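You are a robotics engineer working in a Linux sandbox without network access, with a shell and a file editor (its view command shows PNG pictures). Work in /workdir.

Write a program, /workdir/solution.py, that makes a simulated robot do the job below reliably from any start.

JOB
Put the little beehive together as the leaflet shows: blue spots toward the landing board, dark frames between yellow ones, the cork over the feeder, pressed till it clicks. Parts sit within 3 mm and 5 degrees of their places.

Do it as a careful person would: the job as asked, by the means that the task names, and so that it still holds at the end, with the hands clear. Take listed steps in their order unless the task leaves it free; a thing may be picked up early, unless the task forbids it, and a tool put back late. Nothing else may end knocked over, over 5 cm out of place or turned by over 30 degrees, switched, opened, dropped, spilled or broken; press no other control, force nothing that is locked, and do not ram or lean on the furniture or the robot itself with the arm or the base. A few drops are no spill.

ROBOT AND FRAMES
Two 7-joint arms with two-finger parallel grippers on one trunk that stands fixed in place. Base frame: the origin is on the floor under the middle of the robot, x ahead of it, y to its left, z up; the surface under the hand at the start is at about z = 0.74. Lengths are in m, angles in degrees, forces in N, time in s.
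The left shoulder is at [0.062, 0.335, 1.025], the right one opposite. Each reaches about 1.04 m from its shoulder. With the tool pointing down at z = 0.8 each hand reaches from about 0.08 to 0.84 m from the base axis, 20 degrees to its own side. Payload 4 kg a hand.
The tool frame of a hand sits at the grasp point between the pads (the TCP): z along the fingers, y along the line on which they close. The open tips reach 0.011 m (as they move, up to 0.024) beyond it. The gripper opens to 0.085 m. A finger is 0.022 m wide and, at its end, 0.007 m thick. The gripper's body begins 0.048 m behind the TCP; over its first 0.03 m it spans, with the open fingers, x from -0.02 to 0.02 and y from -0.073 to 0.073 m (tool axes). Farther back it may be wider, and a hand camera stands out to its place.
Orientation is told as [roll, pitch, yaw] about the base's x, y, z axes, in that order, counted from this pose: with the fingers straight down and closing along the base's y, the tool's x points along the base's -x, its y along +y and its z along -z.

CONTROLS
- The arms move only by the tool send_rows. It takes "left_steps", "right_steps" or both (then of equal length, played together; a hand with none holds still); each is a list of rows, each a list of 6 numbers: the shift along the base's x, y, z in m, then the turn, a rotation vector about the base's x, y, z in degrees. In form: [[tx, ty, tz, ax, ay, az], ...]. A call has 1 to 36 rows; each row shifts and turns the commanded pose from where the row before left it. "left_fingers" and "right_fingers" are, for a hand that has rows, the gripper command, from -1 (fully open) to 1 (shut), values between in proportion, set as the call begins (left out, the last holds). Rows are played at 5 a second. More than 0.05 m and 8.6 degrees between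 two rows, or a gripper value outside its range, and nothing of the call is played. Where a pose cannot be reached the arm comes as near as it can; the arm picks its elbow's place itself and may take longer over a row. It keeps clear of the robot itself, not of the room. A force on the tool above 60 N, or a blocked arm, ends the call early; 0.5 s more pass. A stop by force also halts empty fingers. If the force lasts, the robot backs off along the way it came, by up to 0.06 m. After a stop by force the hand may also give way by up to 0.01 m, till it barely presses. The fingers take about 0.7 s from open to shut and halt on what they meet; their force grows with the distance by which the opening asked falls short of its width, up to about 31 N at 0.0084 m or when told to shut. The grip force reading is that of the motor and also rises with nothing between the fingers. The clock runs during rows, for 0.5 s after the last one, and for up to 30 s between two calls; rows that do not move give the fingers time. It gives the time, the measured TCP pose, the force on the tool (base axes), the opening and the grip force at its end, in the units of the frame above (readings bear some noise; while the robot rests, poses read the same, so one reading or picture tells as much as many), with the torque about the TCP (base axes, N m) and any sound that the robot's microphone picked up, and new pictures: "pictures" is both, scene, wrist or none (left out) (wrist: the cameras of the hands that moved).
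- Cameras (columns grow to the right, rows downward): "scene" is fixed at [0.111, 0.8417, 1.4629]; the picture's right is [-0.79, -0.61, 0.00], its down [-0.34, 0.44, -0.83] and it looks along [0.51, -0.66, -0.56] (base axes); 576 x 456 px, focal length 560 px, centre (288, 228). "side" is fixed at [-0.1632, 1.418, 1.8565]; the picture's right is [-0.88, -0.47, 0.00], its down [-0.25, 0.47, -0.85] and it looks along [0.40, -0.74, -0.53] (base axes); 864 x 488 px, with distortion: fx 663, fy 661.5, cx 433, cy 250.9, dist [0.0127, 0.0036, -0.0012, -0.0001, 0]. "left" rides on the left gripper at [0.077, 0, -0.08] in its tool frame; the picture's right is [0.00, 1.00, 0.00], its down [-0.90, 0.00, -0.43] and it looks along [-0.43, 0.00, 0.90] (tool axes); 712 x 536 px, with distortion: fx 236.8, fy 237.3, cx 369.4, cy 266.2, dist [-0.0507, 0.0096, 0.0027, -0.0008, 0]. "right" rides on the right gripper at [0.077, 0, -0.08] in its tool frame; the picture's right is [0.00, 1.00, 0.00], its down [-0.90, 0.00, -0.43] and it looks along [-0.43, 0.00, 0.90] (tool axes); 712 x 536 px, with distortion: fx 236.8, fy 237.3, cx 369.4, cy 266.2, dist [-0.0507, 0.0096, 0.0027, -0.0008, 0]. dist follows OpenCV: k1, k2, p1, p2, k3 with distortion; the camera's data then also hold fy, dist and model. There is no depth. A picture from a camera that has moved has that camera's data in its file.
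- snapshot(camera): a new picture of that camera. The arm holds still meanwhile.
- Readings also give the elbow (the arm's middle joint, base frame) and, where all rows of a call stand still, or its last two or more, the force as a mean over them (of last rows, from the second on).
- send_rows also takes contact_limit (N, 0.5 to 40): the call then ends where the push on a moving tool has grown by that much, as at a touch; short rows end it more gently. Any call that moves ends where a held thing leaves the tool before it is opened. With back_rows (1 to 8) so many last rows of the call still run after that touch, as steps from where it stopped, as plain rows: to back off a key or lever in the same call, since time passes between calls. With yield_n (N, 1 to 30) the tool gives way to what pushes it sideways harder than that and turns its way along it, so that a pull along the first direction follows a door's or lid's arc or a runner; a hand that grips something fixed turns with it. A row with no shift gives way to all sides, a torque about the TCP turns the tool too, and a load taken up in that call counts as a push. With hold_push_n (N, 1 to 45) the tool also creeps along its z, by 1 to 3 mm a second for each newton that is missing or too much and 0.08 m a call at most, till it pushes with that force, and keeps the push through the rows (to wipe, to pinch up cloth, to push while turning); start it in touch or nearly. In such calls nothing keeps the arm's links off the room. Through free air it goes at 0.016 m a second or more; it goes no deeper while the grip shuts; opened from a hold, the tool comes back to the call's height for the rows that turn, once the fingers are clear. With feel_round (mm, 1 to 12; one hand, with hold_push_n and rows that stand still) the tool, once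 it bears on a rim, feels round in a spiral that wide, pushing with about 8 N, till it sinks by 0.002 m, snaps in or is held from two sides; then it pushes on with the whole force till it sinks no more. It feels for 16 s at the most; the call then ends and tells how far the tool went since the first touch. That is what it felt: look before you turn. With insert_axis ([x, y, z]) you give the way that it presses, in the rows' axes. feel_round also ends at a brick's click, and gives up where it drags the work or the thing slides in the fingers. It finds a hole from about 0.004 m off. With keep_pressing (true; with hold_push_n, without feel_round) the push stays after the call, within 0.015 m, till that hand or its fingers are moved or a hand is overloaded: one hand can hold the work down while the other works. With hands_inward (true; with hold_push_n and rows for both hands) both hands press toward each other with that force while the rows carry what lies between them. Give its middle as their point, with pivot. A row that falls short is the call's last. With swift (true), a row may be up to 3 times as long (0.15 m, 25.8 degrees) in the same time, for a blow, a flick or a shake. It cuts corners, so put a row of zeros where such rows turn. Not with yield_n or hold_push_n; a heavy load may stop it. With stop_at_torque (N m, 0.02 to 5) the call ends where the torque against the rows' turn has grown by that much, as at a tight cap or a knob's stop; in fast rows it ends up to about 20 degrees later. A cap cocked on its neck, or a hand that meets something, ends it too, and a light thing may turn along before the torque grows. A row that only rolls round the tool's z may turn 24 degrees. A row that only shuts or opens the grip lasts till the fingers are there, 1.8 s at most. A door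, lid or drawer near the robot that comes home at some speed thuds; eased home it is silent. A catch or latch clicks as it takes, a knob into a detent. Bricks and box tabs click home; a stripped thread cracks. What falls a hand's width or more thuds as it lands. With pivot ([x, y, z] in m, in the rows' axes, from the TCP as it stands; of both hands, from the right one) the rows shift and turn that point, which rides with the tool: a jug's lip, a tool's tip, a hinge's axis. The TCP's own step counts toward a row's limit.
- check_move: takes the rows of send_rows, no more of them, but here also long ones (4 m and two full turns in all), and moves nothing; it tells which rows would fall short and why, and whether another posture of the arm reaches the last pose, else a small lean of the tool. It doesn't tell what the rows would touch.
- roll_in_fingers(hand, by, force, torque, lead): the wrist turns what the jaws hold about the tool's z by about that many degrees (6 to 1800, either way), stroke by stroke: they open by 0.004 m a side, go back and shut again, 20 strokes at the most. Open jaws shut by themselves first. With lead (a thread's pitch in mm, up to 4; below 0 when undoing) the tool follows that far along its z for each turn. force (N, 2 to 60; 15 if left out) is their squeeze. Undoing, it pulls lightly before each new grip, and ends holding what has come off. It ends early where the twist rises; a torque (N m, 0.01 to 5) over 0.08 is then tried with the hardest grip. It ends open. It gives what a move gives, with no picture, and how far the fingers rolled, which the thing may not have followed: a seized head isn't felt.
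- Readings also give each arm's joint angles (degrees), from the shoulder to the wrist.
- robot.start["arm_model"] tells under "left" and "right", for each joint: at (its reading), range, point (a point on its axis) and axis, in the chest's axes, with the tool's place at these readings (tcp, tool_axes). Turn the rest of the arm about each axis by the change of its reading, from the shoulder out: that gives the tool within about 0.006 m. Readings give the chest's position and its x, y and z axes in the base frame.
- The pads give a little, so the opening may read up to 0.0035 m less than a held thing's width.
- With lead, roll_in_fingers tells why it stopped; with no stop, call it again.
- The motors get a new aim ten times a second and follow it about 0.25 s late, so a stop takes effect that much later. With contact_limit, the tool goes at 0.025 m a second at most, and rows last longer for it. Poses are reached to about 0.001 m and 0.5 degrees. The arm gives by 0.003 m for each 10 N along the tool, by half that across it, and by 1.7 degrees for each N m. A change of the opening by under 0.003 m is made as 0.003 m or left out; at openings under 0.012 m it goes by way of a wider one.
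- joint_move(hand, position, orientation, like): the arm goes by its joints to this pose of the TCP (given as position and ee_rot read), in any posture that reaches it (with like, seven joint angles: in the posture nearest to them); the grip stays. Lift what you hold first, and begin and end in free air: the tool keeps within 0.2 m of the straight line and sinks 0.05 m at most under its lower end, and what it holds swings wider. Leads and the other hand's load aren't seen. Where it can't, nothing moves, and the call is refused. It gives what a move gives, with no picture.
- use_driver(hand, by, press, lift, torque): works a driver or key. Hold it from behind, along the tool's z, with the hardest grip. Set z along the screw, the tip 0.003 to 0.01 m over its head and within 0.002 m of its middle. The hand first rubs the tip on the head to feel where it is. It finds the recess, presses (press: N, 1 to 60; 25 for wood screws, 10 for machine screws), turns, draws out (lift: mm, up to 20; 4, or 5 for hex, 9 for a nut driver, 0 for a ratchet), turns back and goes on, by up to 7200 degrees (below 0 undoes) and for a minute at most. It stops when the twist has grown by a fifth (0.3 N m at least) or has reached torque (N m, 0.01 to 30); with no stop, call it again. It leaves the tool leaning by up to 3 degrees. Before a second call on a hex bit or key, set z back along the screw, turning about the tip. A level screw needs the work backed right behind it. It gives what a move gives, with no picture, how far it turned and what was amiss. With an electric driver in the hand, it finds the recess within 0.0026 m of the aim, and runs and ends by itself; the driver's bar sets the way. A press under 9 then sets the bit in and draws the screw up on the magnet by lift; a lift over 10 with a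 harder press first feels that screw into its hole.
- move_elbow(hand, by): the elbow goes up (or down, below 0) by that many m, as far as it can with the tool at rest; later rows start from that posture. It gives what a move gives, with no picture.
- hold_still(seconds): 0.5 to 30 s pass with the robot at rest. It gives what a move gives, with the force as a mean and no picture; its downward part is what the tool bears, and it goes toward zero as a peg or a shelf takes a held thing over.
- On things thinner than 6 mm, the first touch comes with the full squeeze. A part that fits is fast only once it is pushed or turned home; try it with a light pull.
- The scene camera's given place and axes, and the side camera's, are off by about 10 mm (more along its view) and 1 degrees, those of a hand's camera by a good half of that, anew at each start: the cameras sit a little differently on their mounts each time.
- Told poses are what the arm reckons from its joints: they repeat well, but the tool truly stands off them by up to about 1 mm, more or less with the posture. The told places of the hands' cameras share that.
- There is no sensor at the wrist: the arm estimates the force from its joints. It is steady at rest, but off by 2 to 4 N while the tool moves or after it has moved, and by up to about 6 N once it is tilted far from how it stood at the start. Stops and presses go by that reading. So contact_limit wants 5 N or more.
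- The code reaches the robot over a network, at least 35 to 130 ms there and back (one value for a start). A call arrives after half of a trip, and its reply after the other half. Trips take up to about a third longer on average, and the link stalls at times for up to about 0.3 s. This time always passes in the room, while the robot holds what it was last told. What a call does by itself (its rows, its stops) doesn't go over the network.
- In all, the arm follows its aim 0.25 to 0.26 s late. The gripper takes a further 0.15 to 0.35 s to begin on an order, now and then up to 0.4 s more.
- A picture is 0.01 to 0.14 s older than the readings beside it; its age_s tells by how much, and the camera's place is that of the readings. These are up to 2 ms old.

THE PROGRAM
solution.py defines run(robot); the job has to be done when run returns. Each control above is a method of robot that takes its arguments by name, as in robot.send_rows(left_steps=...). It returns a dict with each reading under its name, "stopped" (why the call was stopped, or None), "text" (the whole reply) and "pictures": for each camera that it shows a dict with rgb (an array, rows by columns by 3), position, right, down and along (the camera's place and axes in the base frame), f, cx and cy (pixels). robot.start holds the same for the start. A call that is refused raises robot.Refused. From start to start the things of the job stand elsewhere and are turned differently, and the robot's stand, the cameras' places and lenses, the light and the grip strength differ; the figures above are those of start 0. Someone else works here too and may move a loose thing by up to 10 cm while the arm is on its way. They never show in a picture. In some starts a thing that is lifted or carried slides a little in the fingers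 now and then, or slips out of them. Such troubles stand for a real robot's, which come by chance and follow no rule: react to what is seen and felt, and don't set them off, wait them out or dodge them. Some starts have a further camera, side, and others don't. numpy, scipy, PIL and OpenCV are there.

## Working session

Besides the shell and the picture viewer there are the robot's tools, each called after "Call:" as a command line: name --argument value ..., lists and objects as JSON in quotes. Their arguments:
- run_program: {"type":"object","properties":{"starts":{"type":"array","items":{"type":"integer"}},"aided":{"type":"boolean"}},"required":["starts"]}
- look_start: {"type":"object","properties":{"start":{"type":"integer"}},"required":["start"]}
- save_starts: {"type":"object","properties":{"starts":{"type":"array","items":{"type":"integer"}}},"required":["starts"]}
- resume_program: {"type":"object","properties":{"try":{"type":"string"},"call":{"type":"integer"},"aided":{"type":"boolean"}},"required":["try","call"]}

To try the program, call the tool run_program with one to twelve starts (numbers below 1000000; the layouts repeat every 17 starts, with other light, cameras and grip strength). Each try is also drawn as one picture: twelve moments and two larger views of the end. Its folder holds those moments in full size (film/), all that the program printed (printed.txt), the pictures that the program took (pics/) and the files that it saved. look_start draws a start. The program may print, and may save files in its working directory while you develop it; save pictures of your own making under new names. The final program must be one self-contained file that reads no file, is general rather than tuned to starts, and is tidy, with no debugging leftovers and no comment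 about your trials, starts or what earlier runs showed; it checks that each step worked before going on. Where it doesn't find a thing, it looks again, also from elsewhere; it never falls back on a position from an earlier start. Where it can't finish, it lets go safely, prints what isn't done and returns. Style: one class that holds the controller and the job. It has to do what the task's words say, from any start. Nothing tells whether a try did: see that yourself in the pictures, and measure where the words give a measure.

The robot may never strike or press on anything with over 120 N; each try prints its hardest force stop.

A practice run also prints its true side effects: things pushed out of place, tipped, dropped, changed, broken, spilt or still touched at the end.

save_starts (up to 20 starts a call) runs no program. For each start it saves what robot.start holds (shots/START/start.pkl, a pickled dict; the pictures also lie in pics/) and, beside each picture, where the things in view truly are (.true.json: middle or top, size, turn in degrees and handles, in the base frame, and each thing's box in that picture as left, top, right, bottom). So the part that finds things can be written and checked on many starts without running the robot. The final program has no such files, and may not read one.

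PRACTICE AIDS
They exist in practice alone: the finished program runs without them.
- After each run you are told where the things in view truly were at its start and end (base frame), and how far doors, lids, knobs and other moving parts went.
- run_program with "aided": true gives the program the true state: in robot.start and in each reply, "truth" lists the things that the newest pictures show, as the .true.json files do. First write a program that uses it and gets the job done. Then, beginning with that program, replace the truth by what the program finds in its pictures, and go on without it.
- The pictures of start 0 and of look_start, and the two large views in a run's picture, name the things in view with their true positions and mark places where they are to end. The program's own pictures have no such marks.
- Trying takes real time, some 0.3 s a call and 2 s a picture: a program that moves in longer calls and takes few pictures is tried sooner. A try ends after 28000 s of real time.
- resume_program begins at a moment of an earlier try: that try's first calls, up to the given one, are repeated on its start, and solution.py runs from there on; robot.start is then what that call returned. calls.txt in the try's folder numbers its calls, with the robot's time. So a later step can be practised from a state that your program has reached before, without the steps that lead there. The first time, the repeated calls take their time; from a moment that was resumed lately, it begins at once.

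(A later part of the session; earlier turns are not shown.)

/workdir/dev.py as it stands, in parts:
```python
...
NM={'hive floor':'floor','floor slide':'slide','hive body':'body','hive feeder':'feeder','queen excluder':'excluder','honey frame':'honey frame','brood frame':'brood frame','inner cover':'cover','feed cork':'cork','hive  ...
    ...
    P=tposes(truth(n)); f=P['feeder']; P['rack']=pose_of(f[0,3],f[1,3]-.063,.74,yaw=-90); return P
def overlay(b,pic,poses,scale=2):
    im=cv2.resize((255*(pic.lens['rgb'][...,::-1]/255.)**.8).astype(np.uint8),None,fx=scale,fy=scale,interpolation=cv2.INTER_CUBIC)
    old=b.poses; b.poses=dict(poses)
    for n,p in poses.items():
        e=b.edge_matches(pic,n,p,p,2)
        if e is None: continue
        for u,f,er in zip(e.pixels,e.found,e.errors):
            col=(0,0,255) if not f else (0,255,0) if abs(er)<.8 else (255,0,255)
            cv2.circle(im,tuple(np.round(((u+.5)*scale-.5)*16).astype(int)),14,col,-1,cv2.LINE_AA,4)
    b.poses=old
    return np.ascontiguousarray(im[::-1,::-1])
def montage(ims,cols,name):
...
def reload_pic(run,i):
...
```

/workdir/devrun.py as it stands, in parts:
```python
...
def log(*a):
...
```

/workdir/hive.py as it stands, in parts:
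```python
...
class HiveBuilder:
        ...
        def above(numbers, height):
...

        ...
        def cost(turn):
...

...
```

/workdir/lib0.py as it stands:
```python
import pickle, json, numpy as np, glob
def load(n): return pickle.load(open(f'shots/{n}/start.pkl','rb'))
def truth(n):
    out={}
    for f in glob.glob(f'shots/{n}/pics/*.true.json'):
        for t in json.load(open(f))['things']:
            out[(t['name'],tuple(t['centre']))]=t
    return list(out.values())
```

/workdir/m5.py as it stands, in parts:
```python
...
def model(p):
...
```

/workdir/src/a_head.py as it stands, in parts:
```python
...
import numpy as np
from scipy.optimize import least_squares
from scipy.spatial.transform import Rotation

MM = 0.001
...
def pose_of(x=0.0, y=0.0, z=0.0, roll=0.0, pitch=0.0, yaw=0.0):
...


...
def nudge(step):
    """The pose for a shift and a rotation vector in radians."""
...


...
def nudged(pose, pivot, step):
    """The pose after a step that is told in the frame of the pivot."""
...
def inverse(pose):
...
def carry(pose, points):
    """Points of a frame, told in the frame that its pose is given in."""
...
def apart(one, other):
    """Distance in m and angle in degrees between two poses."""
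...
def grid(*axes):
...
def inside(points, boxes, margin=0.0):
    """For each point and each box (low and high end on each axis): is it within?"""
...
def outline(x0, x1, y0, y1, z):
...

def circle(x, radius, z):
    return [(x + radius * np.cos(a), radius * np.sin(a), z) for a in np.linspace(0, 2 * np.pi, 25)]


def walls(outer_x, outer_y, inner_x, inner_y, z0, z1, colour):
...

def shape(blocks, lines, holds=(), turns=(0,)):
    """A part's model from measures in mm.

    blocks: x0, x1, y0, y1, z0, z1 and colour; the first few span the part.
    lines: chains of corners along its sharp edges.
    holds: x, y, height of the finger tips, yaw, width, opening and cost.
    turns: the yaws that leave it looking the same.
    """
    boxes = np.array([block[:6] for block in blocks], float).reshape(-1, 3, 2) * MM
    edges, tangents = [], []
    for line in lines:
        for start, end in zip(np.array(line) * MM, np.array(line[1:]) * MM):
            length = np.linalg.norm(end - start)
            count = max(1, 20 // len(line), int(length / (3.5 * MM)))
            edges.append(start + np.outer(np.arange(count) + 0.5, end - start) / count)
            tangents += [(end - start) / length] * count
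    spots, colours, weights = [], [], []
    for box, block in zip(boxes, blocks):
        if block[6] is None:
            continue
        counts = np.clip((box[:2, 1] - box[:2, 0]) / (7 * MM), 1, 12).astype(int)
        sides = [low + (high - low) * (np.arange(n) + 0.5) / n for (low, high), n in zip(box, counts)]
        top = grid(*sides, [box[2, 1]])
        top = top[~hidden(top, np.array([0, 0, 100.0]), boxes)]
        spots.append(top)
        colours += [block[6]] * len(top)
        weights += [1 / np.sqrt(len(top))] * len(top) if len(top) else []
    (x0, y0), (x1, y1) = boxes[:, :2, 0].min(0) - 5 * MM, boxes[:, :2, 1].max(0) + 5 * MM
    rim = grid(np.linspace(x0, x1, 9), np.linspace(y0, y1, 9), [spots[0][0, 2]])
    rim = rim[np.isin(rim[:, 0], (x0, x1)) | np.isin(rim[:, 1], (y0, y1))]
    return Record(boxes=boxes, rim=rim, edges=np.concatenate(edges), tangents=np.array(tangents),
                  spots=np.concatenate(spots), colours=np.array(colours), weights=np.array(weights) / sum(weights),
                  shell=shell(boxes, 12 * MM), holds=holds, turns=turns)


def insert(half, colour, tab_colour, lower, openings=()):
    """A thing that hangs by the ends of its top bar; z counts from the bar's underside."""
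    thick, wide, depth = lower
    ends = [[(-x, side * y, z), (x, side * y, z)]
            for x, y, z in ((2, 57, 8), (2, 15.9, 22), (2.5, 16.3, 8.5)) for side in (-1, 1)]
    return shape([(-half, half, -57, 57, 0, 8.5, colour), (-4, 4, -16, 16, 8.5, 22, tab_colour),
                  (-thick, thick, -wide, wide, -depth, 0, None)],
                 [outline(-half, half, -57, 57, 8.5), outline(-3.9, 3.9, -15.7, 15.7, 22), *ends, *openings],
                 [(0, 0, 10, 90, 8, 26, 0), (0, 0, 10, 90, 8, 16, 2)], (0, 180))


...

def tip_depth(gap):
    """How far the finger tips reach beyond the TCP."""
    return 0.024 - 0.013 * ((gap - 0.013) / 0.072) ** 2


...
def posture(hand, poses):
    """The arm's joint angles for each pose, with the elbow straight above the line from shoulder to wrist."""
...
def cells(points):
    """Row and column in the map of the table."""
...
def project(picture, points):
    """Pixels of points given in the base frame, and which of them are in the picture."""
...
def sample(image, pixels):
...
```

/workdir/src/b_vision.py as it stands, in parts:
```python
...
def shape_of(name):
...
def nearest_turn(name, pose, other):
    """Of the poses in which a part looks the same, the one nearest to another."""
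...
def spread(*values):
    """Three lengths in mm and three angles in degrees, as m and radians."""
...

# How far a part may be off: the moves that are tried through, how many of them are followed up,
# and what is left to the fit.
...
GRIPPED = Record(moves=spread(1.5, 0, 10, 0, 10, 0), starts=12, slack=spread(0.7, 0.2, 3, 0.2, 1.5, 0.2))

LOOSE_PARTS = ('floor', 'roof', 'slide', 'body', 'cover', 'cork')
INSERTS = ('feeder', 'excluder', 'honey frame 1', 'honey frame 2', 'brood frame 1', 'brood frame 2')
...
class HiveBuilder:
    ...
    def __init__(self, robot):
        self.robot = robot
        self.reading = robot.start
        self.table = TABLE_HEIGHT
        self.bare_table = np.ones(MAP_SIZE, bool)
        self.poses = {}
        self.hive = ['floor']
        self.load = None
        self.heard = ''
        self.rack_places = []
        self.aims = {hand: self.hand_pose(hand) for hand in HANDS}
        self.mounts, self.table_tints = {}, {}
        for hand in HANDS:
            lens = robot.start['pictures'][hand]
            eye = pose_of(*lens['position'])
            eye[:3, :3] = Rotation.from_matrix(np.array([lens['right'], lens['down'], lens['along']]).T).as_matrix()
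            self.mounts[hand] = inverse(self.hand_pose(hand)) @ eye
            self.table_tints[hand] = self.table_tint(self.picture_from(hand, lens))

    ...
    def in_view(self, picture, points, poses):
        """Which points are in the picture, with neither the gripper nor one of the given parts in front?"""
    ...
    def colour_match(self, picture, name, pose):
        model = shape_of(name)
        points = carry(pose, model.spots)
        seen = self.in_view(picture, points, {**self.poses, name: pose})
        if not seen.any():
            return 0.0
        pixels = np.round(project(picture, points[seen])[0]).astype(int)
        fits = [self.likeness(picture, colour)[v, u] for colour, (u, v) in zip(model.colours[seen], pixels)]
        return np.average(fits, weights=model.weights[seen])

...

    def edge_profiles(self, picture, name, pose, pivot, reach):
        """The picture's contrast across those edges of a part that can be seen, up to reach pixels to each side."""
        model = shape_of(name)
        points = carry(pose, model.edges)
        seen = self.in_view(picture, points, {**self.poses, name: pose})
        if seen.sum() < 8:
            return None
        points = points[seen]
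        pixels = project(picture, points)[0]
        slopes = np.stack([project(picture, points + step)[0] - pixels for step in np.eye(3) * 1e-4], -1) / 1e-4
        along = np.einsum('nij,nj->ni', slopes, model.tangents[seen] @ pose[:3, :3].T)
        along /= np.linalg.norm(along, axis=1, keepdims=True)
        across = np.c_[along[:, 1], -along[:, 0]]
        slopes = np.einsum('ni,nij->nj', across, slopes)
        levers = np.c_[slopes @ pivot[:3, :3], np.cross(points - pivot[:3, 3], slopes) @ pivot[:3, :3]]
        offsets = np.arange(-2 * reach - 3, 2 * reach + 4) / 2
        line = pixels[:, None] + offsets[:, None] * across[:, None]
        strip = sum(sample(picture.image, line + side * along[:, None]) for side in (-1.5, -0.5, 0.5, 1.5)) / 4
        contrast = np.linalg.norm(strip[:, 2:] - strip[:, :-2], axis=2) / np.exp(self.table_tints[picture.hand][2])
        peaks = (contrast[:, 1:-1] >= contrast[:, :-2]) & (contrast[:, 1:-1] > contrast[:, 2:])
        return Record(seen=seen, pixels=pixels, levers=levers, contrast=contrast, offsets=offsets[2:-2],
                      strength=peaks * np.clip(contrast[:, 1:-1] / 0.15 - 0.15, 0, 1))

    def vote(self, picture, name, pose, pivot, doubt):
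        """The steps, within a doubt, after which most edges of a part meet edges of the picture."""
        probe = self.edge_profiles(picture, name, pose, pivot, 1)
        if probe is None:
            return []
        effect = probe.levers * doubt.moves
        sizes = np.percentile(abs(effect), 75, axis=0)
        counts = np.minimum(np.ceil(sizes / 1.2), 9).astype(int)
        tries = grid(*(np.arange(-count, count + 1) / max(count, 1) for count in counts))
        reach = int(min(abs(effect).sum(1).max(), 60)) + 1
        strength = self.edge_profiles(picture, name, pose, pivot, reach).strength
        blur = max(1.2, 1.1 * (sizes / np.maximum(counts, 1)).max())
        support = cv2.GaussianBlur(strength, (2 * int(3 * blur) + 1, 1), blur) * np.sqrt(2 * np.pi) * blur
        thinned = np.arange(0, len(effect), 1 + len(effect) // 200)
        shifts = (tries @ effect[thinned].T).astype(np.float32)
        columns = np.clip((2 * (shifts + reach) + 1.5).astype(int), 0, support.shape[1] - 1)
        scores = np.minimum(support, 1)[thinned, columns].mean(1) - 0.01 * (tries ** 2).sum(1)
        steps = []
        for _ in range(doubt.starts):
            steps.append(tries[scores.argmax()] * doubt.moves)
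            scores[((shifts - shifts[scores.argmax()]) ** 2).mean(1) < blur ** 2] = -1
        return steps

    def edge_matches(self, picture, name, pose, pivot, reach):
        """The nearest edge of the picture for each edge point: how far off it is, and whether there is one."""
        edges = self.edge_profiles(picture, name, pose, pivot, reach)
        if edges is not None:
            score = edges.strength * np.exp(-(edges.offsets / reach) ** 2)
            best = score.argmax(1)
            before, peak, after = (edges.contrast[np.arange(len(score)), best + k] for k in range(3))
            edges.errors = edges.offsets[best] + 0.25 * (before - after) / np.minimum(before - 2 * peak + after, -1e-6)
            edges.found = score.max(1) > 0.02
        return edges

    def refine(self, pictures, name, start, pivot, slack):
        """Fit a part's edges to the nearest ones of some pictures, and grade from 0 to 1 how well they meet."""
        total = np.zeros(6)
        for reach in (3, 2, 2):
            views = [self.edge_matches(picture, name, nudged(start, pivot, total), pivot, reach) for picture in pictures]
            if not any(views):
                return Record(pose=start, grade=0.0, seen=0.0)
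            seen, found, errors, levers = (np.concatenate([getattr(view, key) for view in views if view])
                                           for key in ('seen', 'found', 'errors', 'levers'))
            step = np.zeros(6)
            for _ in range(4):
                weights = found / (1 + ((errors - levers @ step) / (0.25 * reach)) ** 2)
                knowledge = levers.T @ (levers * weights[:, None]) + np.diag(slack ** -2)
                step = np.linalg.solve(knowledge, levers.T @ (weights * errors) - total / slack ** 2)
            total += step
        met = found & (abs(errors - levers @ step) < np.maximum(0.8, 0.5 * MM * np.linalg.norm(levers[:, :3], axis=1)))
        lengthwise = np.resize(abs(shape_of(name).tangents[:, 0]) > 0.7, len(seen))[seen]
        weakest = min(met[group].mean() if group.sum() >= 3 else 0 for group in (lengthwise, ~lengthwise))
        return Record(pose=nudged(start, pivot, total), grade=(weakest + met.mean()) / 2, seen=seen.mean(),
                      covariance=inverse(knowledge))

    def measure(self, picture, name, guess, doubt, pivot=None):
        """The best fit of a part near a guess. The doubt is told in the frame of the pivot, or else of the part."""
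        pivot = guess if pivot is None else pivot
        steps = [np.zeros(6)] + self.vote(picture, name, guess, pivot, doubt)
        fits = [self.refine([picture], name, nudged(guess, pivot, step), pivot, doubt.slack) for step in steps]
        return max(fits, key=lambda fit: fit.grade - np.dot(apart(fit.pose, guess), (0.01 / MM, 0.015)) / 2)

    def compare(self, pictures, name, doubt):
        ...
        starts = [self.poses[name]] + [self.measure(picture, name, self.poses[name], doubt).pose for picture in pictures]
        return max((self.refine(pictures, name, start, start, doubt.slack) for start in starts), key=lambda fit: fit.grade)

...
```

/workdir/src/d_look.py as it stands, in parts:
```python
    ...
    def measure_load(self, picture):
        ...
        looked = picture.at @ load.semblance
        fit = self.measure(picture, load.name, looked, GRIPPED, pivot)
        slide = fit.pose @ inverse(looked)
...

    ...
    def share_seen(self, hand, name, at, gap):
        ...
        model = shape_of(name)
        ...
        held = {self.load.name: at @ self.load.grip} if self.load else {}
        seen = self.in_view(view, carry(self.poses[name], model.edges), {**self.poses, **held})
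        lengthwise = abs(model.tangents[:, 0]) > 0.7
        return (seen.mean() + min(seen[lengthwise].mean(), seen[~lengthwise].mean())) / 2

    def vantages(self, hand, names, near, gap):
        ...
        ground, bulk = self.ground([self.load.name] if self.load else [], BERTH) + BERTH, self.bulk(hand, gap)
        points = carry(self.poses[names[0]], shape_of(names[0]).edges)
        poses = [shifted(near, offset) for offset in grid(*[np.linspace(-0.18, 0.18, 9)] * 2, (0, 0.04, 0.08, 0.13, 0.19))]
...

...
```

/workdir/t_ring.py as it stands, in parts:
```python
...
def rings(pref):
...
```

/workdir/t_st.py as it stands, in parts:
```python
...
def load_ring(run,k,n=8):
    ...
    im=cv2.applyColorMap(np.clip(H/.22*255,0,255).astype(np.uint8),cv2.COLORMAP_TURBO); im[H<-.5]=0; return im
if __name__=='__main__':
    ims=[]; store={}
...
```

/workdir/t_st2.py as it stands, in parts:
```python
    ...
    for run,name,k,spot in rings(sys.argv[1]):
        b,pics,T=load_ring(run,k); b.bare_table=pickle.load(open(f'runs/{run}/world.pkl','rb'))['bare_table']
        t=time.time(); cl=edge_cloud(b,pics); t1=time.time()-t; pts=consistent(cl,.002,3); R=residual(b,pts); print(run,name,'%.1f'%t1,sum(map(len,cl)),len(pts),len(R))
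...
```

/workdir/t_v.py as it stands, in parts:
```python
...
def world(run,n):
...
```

View /workdir/pics/m.png

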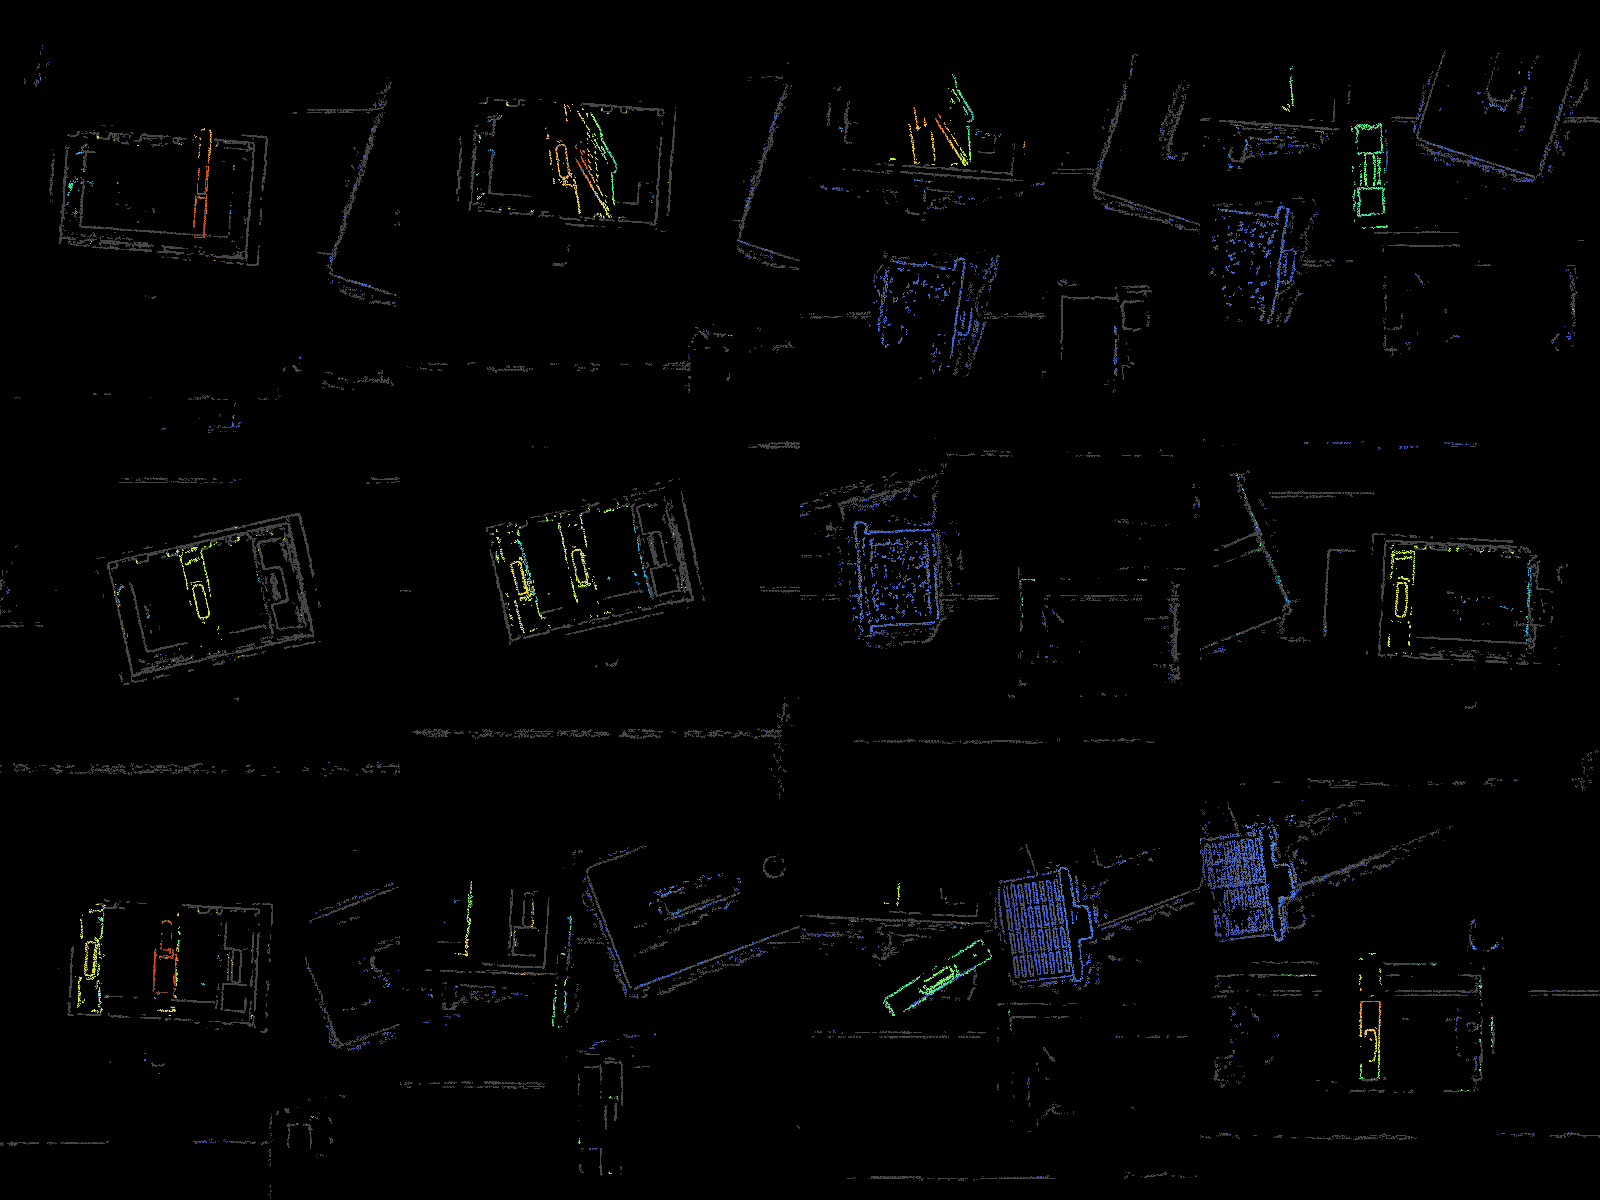

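```bash
cd /workdir; git init -q . 2>/dev/null; cp -r src src_bak1; mv src/g_job.py src/h_job.py; cat > ed.py <<'E'
def sub(f,a,b,n=1):
    f='src/'+f if not f.startswith(('/','dev','t_')) else f
    s=open(f).read(); assert s.count(a)==n,(f,a,s.count(a)); open(f,'w').write(s.replace(a,b))
def block(f,start,end,new):
    f='src/'+f; s=open(f).read(); a=s.index(start); b=s.index(end,a+1) if end else len(s); open(f,'w').write(s[:a]+new+s[b:])
E
rm -rf .git; python - <<'E'
from ed import *
f='a_head.py'
sub(f,"from scipy.optimize import least_squares\n","from scipy.ndimage import distance_transform_edt\nfrom scipy.optimize import least_squares\nfrom scipy.spatial import KDTree\n")
sub(f,'''def circle(x, radius, z):''','''def skirt(x, y0, y1, z0, z1):
    """The lower and the upright edges of a block."""
    return [outline(-x, x, y0, y1, z0)] + [[(side * x, y, z0), (side * x, y, z1)] for side in (-1, 1) for y in (y0, y1)]


def circle(x, radius, z):''')
block(f,'def shape(blocks','    spots, colours, weights','''def traced(lines):
    """Points along chains of corners, and the direction at each."""
    points, tangents = [], []
    for line in lines:
        for start, end in zip(np.array(line) * MM, np.array(line[1:]) * MM):
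            length = np.linalg.norm(end - start)
            count = max(1, 20 // len(line), int(length / (3.5 * MM)))
            points.append(start + np.outer(np.arange(count) + 0.5, end - start) / count)
            tangents += [(end - start) / length] * count
    tangents = np.array(tangents)
    return Record(points=np.concatenate(points), tangents=tangents, lengthwise=abs(tangents[:, 0]) > 0.7)


def shape(blocks, lines, low_lines=(), holds=(), turns=(0,)):
    """A part's model from measures in mm.

    blocks: x0, x1, y0, y1, z0, z1 and colour; the first few span the part.
    lines: chains of corners along the sharp edges that show from above.
    low_lines: its other edges.
    holds: x, y, height of the finger tips, yaw, width, opening and cost.
    turns: the yaws that leave it looking the same.
    """
    boxes = np.array([block[:6] for block in blocks], float).reshape(-1, 3, 2) * MM
''')
sub(f,"edges=np.concatenate(edges), tangents=np.array(tangents),","edges=traced(lines), all_edges=traced([*lines, *low_lines]),")
block(f,'def insert(','def tip_depth','''def insert(half, colour, tab_colour, lower, openings=(), marks=()):
    """A thing that hangs by the ends of its top bar; z counts from the bar's underside."""
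    thick, wide, depth = lower
    ends = [[(-x, side * y, z), (x, side * y, z)]
            for x, y, z in ((2, 57, 8), (2, 15.9, 22), (2.5, 16.3, 8.5)) for side in (-1, 1)]
    return shape([(-half, half, -57, 57, 0, 8.5, colour), (-4, 4, -16, 16, 8.5, 22, tab_colour),
                  (-thick, thick, -wide, wide, -depth, 0, None)],
                 [outline(-half, half, -57, 57, 8.5), outline(-3.9, 3.9, -15.7, 15.7, 22), *ends, *openings],
                 [*skirt(half, -57, 57, 0, 8.5), *skirt(3.9, -16, 16, 8.5, 22), *skirt(thick, -wide, wide, -depth, 0), *marks],
                 [(0, 0, 10, 90, 8, 26, 0), (0, 0, 10, 90, 8, 16, 2)], (0, 180))


COMB = [[(x, -40, 0), (x, -40, -62), (x, 40, -62), (x, 40, 0)] for x in (-9, 9)]
SHAPES = {
    'floor': shape(
        [(-111, 111, -70, 70, 0, 27, 'wood'), (-92, 92, -51, 51, 27, 32, 'wood'),
         (-75, 75, -38, 38, 30, 32.5, 'mesh'), (-148, -111, -45, 45, 21, 27, 'cream')],
        [outline(-111, 111, -70, 70, 27), outline(-74.8, 74.8, -37.8, 37.8, 32.5),
         [(-111, -45, 27), (-148, -45, 27), (-148, 45, 27), (-111, 45, 27)]],
        holds=[(-5, 0, 33.5, yaw, 30, 30, 0) for yaw in (0, 90)]),
    'slide': shape(
        [(-75, 75, -70, 56, 0, 6.5, 'metal'), (-82, 82, -78, -70, 0, 18, 'wood'),
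         (-7, 7, -104, -78, 0, 23.5, 'brown')],
        [[(-75, -64, 6.5), (-75, 48, 6.5)], [(75, -64, 6.5), (75, 48, 6.5)], [(-66, 56, 6.5), (66, 56, 6.5)],
         outline(-81.8, 81.8, -77.9, -70.2, 17.8), outline(-6.5, 6.5, -103.5, -78.5, 23.5)],
        skirt(81.8, -77.9, -70.2, 0, 17.8),
        [(0, -92.5, 4, 90, 14, 36, 0)]),
    'body': shape(
        walls(105, 64, 93, 58, 0, 103, 'cream')
        + [(-93, 93, -58, -52, 0, 74, None), (-93, 93, 52, 58, 0, 74, None)],
        [outline(-104.9, 104.9, -63.9, 63.9, 103), outline(-93.1, 93.1, -58.1, 58.1, 103)],
        skirt(105, -64, 64, 0, 103),
        [(0, y, 85, 0, 6, 30, 0) for y in (-61, 61)] + [(x, 0, 74, 90, 12, 36, 1) for x in (-99, 99)]),
    'rack': shape(
        walls(148, 64, 136, 52, 0, 76, 'wood'),
        [outline(-147.8, 147.8, -63.9, 63.9, 76), outline(-136.1, 136.1, -52.2, 52.2, 76)], turns=(0, 180)),
    'feeder': insert(16, 'green', 'green', (15, 49.5, 66), [outline(-13, 13, y, y + 27.6, 8.5) for y in (18, -45.6)]),
    'excluder': insert(5, 'metal', 'metal', (2, 50.5, 66)),
    'honey frame': insert(10, 'yellow', 'wood', (9.5, 46, 68), marks=COMB),
    'brood frame': insert(10, 'brown', 'wood', (9.5, 46, 68), marks=COMB),
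    'cover': shape(
        [(-105, 105, -64, 64, 6, 14, 'wood'), (-92, 92, -57, 57, 0, 6, None),
         (-44, 24, -8, 8, 14, 30, 'brown'), (64, 80, -8, 8, 12, 14.5, 'black')],
        [outline(-105, 105, -64, 64, 14), circle(72, 12, 14), outline(-44, 23.7, -7.5, 7.5, 30)],
        [*skirt(105, -64, 64, 6, 14), outline(-92, 92, -57, 57, 0), circle(72, 12, 0)],
        [(0, 0, 16, 0, 16, 40, 0), (-10, 0, 16, 90, 68, 85, 3)]),
    'cork': shape(
        [(-13.5, 13.5, -7, 7, 8, 23.3, 'wood'), (-7, 7, -13.5, 13.5, 8, 23.3, 'wood'),
         (-10.5, 10.5, -10.5, 10.5, 8, 23.3, None), (-8, 8, -8, 8, 0, 8, None)],
        [circle(0, 14.8, 23.2), circle(0, 14.9, 8.3)],
        [circle(0, 11, 0)],
        [(0, 0, 11, yaw, 30, 50, 0) for yaw in range(0, 180, 30)], tuple(range(0, 360, 30))),
    'roof': shape(
        [(-113.5, 113.5, -72.5, 72.5, 0, 36, None), (-118, 118, -78, 78, 36, 38, None),
         (-118, 118, -60, 60, 38, 43, 'metal'), (-118, 118, -40, 40, 43, 49, 'metal'),
         (-118, 118, -22, 22, 49, 54.5, None), (-116, 116, -9, 9, 54.5, 75, 'brown')],
        [[(-118, -10, 58), (-118, -78.2, 37.6), (118, -78.2, 37.6), (118, -10, 58)],
         [(-118, 10, 58), (-118, 78.2, 37.6), (118, 78.2, 37.6), (118, 10, 58)],
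         outline(-115.4, 115.4, -7.6, 7.6, 75)],
        skirt(113.5, -72.5, 72.5, 0, 36),
        [(0, 0, 61, 0, 18, 42, 0)], (0, 180)),
}


''')
f='b_vision.py'
block(f,'# How far a part may be off','LOOSE_PARTS =','''def doubt_of(moves, slack, starts=1, askew=False):
    """How far a part may be off: the moves that are tried through, and what is left to the fit.

    starts: how many of the best moves are followed up.
    askew: whether it may lie any way up.
    """
    return Record(moves=spread(*moves), slack=spread(*slack), starts=starts, askew=askew)


RESTING = doubt_of((7, 7, 0, 0, 0, 4), (5, 5, 0.3, 0.05, 0.05, 3), 3)
SOUGHT = doubt_of((13, 13, 0, 0, 0, 5), (5, 5, 0.3, 0.05, 0.05, 3))
UNSURE = doubt_of((14, 14, 8, 0, 0, 5), (8, 8, 6, 1.5, 1.5, 4))
SEATED = doubt_of((6, 6, 5, 0, 0, 3), (5, 5, 4, 1.5, 1.5, 3), 4)
TAKEN = doubt_of((1, 1, 2, 0, 0, 0), (1, 1, 2, 0.3, 0.3, 0.3))
SLID = doubt_of((0, 0, 10, 0, 0, 0), (0.3, 0.2, 3, 0.1, 0.1, 0.1), 4)
SWUNG = doubt_of((0, 0, 10, 0, 12, 0), (0.7, 0.2, 3, 0.2, 1.5, 0.2), 12)
FALLEN = doubt_of((0,) * 6, (5, 5, 5, 6, 6, 6), askew=True)

''')
sub(f,"def edge_profiles(self, picture, name, pose, pivot, reach):","def edge_profiles(self, picture, name, pose, pivot, doubt, reach):")
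sub(f,'''        model = shape_of(name)
        points = carry(pose, model.edges)
''','''        edges = shape_of(name).all_edges if doubt.askew else shape_of(name).edges
        points = carry(pose, edges.points)
''')
sub(f,"model.tangents[seen] @","edges.tangents[seen] @")
sub(f,"        return Record(seen=seen, pixels=pixels, levers=levers, contrast=contrast, offsets=offsets[2:-2],\n                      strength=","        return Record(seen=seen, lengthwise=edges.lengthwise[seen], pixels=pixels, levers=levers, contrast=contrast,\n                      offsets=offsets[2:-2], strength=")
sub(f,"self.edge_profiles(picture, name, pose, pivot, 1)","self.edge_profiles(picture, name, pose, pivot, doubt, 1)")
sub(f,"self.edge_profiles(picture, name, pose, pivot, reach)","self.edge_profiles(picture, name, pose, pivot, doubt, reach)",2)
sub(f,"def edge_matches(self, picture, name, pose, pivot, reach):","def edge_matches(self, picture, name, pose, pivot, doubt, reach):")
block(f,"    def refine(","    def measure(",'''    def refine(self, pictures, name, start, pivot, doubt):
        """Fit a part's edges to the nearest ones of some pictures, and grade from 0 to 1 how well they meet."""
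        total, pose = np.zeros(6), start
        for reach in (3, 2, 2):
            views = [self.edge_matches(picture, name, pose, pivot, doubt, reach) for picture in pictures]
            if not any(views):
                return Record(pose=start, grade=0.0, seen=0.0, met=0.0)
            seen, lengthwise, found, errors, levers = (np.concatenate([getattr(view, key) for view in views if view])
                                                       for key in ('seen', 'lengthwise', 'found', 'errors', 'levers'))
            step = np.zeros(6)
            for _ in range(4):
                weights = found / (1 + ((errors - levers @ step) / (0.25 * reach)) ** 2)
                knowledge = levers.T @ (levers * weights[:, None]) + np.diag(doubt.slack ** -2)
                step = np.linalg.solve(knowledge, levers.T @ (weights * errors) - total / doubt.slack ** 2)
            total += step
            pose = nudged(start, pivot, total)
        met = found & (abs(errors - levers @ step) < np.maximum(0.8, 0.5 * MM * np.linalg.norm(levers[:, :3], axis=1)))
        weakest = min(met[group].mean() if group.sum() >= 3 else 0 for group in (lengthwise, ~lengthwise))
        return Record(pose=pose, grade=(weakest + met.mean()) / 2, seen=seen.mean(), met=met.mean(),
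                      covariance=inverse(knowledge))

''')
sub(f,"pivot, doubt.slack) for step","pivot, doubt) for step")
sub(f,"start, start, doubt.slack)","start, start, doubt)")
f='d_look.py'
sub(f,"looked, GRIPPED, pivot)","looked, SWUNG if load.name == 'slide' else SLID, pivot)")
sub(f,"        model = shape_of(name)\n        view","        edges = shape_of(name).edges\n        view")
sub(f,"model.edges), {**self.poses, **held})\n        lengthwise = abs(model.tangents[:, 0]) > 0.7\n","edges.points), {**self.poses, **held})\n")
sub(f,"min(seen[lengthwise].mean(), seen[~lengthwise].mean())","min(seen[edges.lengthwise].mean(), seen[~edges.lengthwise].mean())")
sub(f,"shape_of(names[0]).edges)","shape_of(names[0]).edges.points)")
sub('dev.py',"def overlay(b,pic,poses,scale=2):","def overlay(b,pic,poses,scale=2,doubt=RESTING):")
sub('dev.py',"b.edge_matches(pic,n,p,p,2)","b.edge_matches(pic,n,p,p,doubt,2)")
open('src/g_lost.py','w').write('''
    # Finding a part that fell

    def edge_cloud(self, pictures):
        """Points in space on the edges that a ring of pictures agree on. The pictures are from one height."""
        focus, slopes = 237, np.arange(-170, 171) / 237
        rays, size = grid(slopes, slopes, [-1]), (len(slopes), len(slopes))
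        views = []
        for picture in pictures:
            points = picture.eye[:3, 3] + rays
            flat = np.log(sample(picture.image, project(picture, points)[0].reshape(*size, 2)) + 25)
            flat = cv2.transform(flat, np.array([(0.3, 0.4, 0.3), (2, -2, 0), (0.6, 0.6, -1.2)]))
            slants = [cv2.Sobel(flat, cv2.CV_32F, *order) / 8 for order in ((1, 0), (0, 1))]
            edges = cv2.Canny(*(np.int16(1000 * slant) for slant in slants), 25, 42, L2gradient=True) > 0
            edges &= self.in_view(picture, points, {}).reshape(size)
            views.append(Record(eye=picture.eye[:3, 3], layers=[0.4 * flat, *slants], edges=np.nonzero(edges)))
        clouds = []
        for view in views:
            nearness = np.arange(1 / (view.eye[2] - self.table + 0.012), 1 / 0.11, 0.03, dtype=np.float32)
            own = [layer[view.edges][:, None] for layer in view.layers]
            pixels = np.float32(view.edges[::-1]).T[:, None]
            costs = 0
            for other in views:
                seen_at = pixels + np.outer(nearness, np.float32(view.eye - other.eye)[1::-1] * focus)
                off = sum(cv2.absdiff(sample(layer, seen_at), np.repeat(value, len(nearness), 1))
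                          for layer, value in zip(other.layers, own)) @ np.ones(3, np.float32)
                costs += np.minimum(off / (abs(own[1]) + abs(own[2])).sum(2), 1) / (len(views) - 1)
            best = costs.argmin(1)
            rival = np.where(abs(np.arange(len(nearness)) - best[:, None]) > 5, costs, 1).min(1)
            sure = (costs.min(1) < np.minimum(0.75, rival - 0.07)) & (best > 0)
            clouds.append((view.eye + rays.reshape(*size, 3)[view.edges] / nearness[best, None])[sure])
        points = np.concatenate(clouds)
        witnesses = sum(KDTree(cloud).query(points, distance_upper_bound=2 * MM)[0] < 1 for cloud in clouds)
        return points[witnesses >= 3]

    def within_parts(self, points, margin):
        """Which points are in the table or in one of the known parts?"""
        within = points[:, 2] < self.table + margin
        for name, pose in self.poses.items():
            near = np.linalg.norm(points - pose[:3, 3], axis=1) < 0.2
            within[near] |= inside(carry(inverse(pose), points[near]), shape_of(name).boxes, margin).any(1)
        return within

    def cloud_guesses(self, name, cloud):
        """Poses that lay many of a part's edges on the points of a cloud, and few into other things."""
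        random, cell = np.random.default_rng(0), 2.5 * MM
        edges = shape_of(name).all_edges.points
        middle = edges.mean(0)
        edges = np.float32(random.permutation(edges) - middle)
        corner = cloud.min(0) - 0.04
        size = ((cloud.max(0) + 0.04 - corner) / cell).astype(int)
        empty = np.ones(size, bool)
        empty[tuple(np.round((cloud - corner) / cell).astype(int).T)] = False
        distances = distance_transform_edt(empty, cell).ravel()
        taken = np.concatenate([self.within_parts(corner + cell * grid([k], *map(np.arange, size[1:])), -2.5 * MM)
                                for k in range(size[0])])

        def scores(turns, places, points, field):
            placed = np.float32(turns.as_matrix() / cell) @ points.T + np.float32((places - corner) / cell + 0.5)[..., None]
            return field[np.ravel_multi_index(placed.astype(int).transpose(1, 0, 2), size, 'clip')].mean(1)

        found = []
        field = np.exp(-(distances / (7 * MM)) ** 2) - taken
        for _ in range(40):
            turns = Rotation.random(20000, random)
            places = random.choice(cloud, len(turns)) - turns.apply(random.choice(edges, len(turns)))
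            best = np.argsort(-scores(turns, places, edges[:70], field))[:40]
            found.append((turns[best], places[best]))
        turns, places = Rotation.concatenate([turn for turn, _ in found]), np.concatenate([place for _, place in found])
        for stride in np.geomspace(7 * MM, 0.8 * MM, 12):
            field = np.exp(-(distances / (stride + 1.5 * MM)) ** 2) - taken
            score = scores(turns, places, edges[:250], field)
            for _ in range(14):
                steps = random.normal(size=(len(turns), 6)) * (random.random((len(turns), 6)) < 0.4) * stride
                new_turns = turns * Rotation.from_rotvec(steps[:, 3:] / edges.std() / 2)
                new_places = places + turns.apply(steps[:, :3])
                new_score = scores(new_turns, new_places, edges[:250], field)
                better = new_score > score
                if better.any():
                    turns[better], places[better], score[better] = new_turns[better], new_places[better], new_score[better]
        guesses = []
        for k in np.argsort(-score):
            pose = nudge(np.r_[places[k], turns[k].as_rotvec()]) @ pose_of(*-middle)
            offs = (apart(other, nearest_turn(name, pose, other)) for other in guesses)
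            if all(distance > 5 * MM or angle > 16 for distance, angle in offs):
                guesses.append(pose)
                if len(guesses) == 40:
                    break
        return guesses

    def fallen_fit(self, pictures, name, cloud):
        """The best fit of a part to what is strange in a cloud, in any posture."""
        cloud = cloud[~self.within_parts(cloud, 4.5 * MM) & self.bare_table[cells(cloud)]]
        if len(cloud) < 30:
            return None
        fits = [self.refine(pictures[::3], name, guess, guess, FALLEN) for guess in self.cloud_guesses(name, cloud)]
        for fit in fits:
            local = carry(inverse(fit.pose), cloud)
            fit.explained = inside(local, shape_of(name).boxes, 2.5 * MM).any(1).sum()
        return fits
''')
E
./build.sh; cat > t_find.py <<'E'
from t_st import *
from devrun import nums
def terr(name,P,T):
    bx=shape_of(name).boxes; c=carry(P,(bx[...,0].min(0)+bx[...,1].max(0))/2)
    t=min((t for t in T if NM.get(t['name'])==name.rstrip(' 12')),key=lambda t:np.linalg.norm(t['centre']-c))
    return np.linalg.norm(t['centre']-c)*1e3,np.degrees(np.arccos(P[2,2].clip(-1,1))),t['tilt']
if __name__=='__main__':
  out={}; known={}
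  for run,name,k,spot in rings(sys.argv[1]):
    b,pics,T=load_ring(run,k); b.bare_table=pickle.load(open(f'runs/{run}/world.pkl','rb'))['bare_table']
    b.poses.update(known.setdefault(run,{}))
    t=time.time(); c=b.edge_cloud(pics); t1=time.time()-t
    fits=b.fallen_fit(pics,name,c); print(run,name,k,'%.0f %.0f s'%(t1,time.time()-t),len(c))
    out[run,k]=(c,fits)
    good=[i for i,f in enumerate(fits) if terr(name,f.pose,T)[0]<4 and abs(terr(name,f.pose,T)[1]-terr(name,f.pose,T)[2])<6]
    order=sorted(range(len(fits)),key=lambda i:-(fits[i].met-.45)*fits[i].seen)
    for i in order[:3]+[g for g in good[:1] if g not in order[:3]]:
        f=fits[i]; print('   #%d met %.2f seen %.2f expl %d  err %.1f tilt %.0f/%d'%(i,f.met,f.seen,f.explained,*terr(name,f.pose,T)),flush=True)
    if good: known[run][name]=fits[max(good,key=lambda i:fits[i].met)].pose
  pickle.dump(out,open('fits.pkl','wb'))
E
timeout 570 python t_find.py 023
```

```text
023_start29 excluder 34 7 16 s 12600
   #0 met 0.76 seen 0.64 expl 762  err 1.4 tilt 19/19
   #1 met 0.53 seen 0.61 expl 738  err 6.6 tilt 23/19
   #9 met 0.45 seen 0.44 expl 561  err 60.4 tilt 158/19
023_start29 brood frame 2 46 9 19 s 11102
   #3 met 0.63 seen 0.48 expl 858  err 1.2 tilt 8/8
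   #2 met 0.44 seen 0.45 expl 792  err 9.1 tilt 9/8
   #35 met 0.39 seen 0.25 expl 1290  err 29.8 tilt 127/8
023_start29 honey frame 2 58 12 23 s 13244
   #0 met 0.83 seen 0.61 expl 2121  err 2.8 tilt 89/90
   #1 met 0.82 seen 0.59 expl 2136  err 2.7 tilt 89/90
   #21 met 0.61 seen 0.57 expl 2366  err 7.0 tilt 94/90
023_start29 feeder 70 10 20 s 16587
   #0 met 0.70 seen 0.66 expl 1213  err 1.5 tilt 1/0
   #2 met 0.59 seen 0.66 expl 912  err 5.5 tilt 11/0
   #29 met 0.46 seen 0.65 expl 687  err 14.6 tilt 32/0
023_start30 brood frame 2 35 10 20 s 12978
   #3 met 0.56 seen 0.51 expl 929  err 1.7 tilt 4/0
   #13 met 0.53 seen 0.54 expl 922  err 5.1 tilt 6/0
   #29 met 0.49 seen 0.49 expl 715  err 9.8 tilt 15/0
023_start30 brood frame 1 47 9 18 s 9732
   #0 met 0.66 seen 0.52 expl 962  err 0.9 tilt 5/5
   #9 met 0.58 seen 0.43 expl 857  err 6.7 tilt 5/5
   #32 met 0.45 seen 0.46 expl 920  err 13.7 tilt 11/5
023_start30 honey frame 1 61 11 18 s 11477
   #0 met 0.74 seen 0.45 expl 2781  err 2.0 tilt 90/90
   #8 met 0.62 seen 0.45 expl 2467  err 7.5 tilt 92/90
   #2 met 0.61 seen 0.47 expl 3462  err 1.5 tilt 88/90
023_start31 honey frame 1 33 9 17 s 12231
   #1 met 0.62 seen 0.53 expl 1264  err 2.0 tilt 1/0
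   #6 met 0.56 seen 0.44 expl 906  err 9.6 tilt 2/0
   #30 met 0.47 seen 0.54 expl 1085  err 7.9 tilt 14/0
023_start31 brood frame 2 45 8 18 s 9612
   #0 met 0.68 seen 0.44 expl 484  err 1.5 tilt 25/25
   #20 met 0.37 seen 0.22 expl 148  err 78.2 tilt 154/25
   #3 met 0.32 seen 0.21 expl 177  err 79.7 tilt 176/25
023_start31 excluder 57 6 16 s 11332
   #8 met 0.66 seen 0.64 expl 191  err 1.4 tilt 2/3
   #3 met 0.56 seen 0.64 expl 152  err 2.9 tilt 6/3
   #38 met 0.45 seen 0.58 expl 124  err 88.4 tilt 86/3
023_start31 honey frame 2 69 7 16 s 19802
   #0 met 0.86 seen 0.49 expl 2433  err 0.8 tilt 1/0
   #5 met 0.58 seen 0.42 expl 6780  err 122.8 tilt 82/0
   #13 met 0.53 seen 0.52 expl 2077  err 7.6 tilt 15/0
023_start31 brood frame 1 81 8 18 s 16745
   #9 met 0.46 seen 0.50 expl 2866  err 191.2 tilt 87/46
   #16 met 0.45 seen 0.44 expl 1624  err 172.2 tilt 83/46
   #28 met 0.45 seen 0.50 expl 1969  err 194.4 tilt 104/46
```

```bash
cd /workdir; grep -B22 "TROUBLE" runs/023_start37/log.txt | cut -c1-150; python - <<'E'
from dev import *
import glob
n=len(glob.glob('runs/023_start37/p0*.pkl')); ims=[]
for k in range(n-3,n+1):
    b,p,T=reload_pic('023_start37',k); ims.append(overlay(b,p,b.poses,1))
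montage(ims,2,'pics/m.png')
E
```

```text
== take slide right cost 0.1 [0.0 -92.5 28.0 | 0.0 0.0 -90.0]
  send l 16 None  [359.4 560.2 1100.7 | -0.1 0.3 -143.2] F [-2.2, -2.2, 1.0] g 0.03 J [-49, 9, -13, 87, 2, 84, -2]  
  send r 17 0.036000000000000004  [636.6 -409.3 802.8 | -0.2 0.1 -105.0] F [0.1, -0.6, 1.2] g 0.0365 J [-29, 59, -46, 73, 43, 65, 55]  
PIC 20 right [636.6 -409.3 802.8 | -0.2 0.1 -105.0] t 170.1
  look slide True g 0.92 s 0.83 chg [0.3 -0.1 0.0 | 0.0 0.0 0.1] err [0.1 0.1 -0.3 | 0.0 0.0 0.1]
  send r 2 None  [636.0 -410.2 792.8 | -0.1 0.1 -105.1] F [0.5, 0.9, 0.0] g 0.0365 J [-29, 60, -45, 74, 43, 64, 55]  
  send r 14 None {'contact_limit': 8} [636.5 -410.7 768.6 | -0.1 0.1 -105.1] F [0.6, 0.9, 1.9] g 0.0365 J [-29, 62, -44, 74, 44, 61, 54]  
  send r 3 0  [636.4 -410.6 768.6 | 0.1 -0.3 -105.0] F [0.1, 0.4, 1.1] g 0.0139 J [-29, 62, -44, 75, 44, 61, 54]  
PIC 21 right [636.4 -410.6 768.6 | 0.1 -0.3 -105.0] t 176.3
  send r 4 None  [636.0 -410.3 782.1 | -0.1 -0.1 -105.0] F [-0.1, 1.0, -0.5] g 0.0139 J [-29, 61, -44, 74, 43, 62, 55]  
  send r 20 None  [625.2 4.1 848.0 | 0.0 -0.1 -86.6] F [0.4, -0.3, -0.2] g 0.0139 J [16, 65, -47, 48, 42, 80, 44]  
PIC 22 right [625.2 4.1 848.0 | 0.0 -0.1 -86.6] t 183.1
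  look floor False g 0.33 s 0.32 chg [0.0 0.0 0.0 | 0.0 0.0 -0.0] err [-18.9 0.4 -0.3 | 0.0 0.0 0.4]
  held slide True chg [0.0 -0.0 0.0 | -0.0 0.0 0.0] err [-0.1 -1.2 0.8 | -0.1 0.0 0.4]
  send r 10 None  [445.9 48.9 848.9 | 0.0 0.0 -86.6] F [0.1, 0.3, -0.6] g 0.0139 J [20, 52, -48, 81, 40, 65, 19]  
PIC 23 right [445.9 48.9 848.9 | 0.0 0.0 -86.6] t 186.2
  look floor False g 0.91 s 0.34 chg [0.0 0.0 0.0 | 0.0 0.0 -0.0] err [-18.9 0.4 -0.3 | 0.0 0.0 0.4]
  held slide True chg [0.0 0.0 0.0 | 0.0 0.0 0.0] err [-0.4 -1.3 0.9 | 0.0 0.0 0.4]
  send r 19 None  [580.6 -131.2 808.6 | 0.1 0.0 -86.6] F [1.1, 0.5, -0.4] g 0.0139 J [-3, 57, -47, 79, 44, 63, 42]  
PIC 24 right [580.6 -131.2 808.6 | 0.1 0.0 -86.6] t 191.1
  look floor False g 0.00 s 0.00 chg [0.0 0.0 0.0 | 0.0 0.0 -0.0] err [-18.9 0.4 -0.3 | 0.0 0.0 0.4]
  held slide True chg [0.0 0.0 0.0 | 0.0 0.0 0.0] err [0.4 -0.4 0.6 | 0.0 -0.1 0.4]
!!! TROUBLE the floor is not where it was
```

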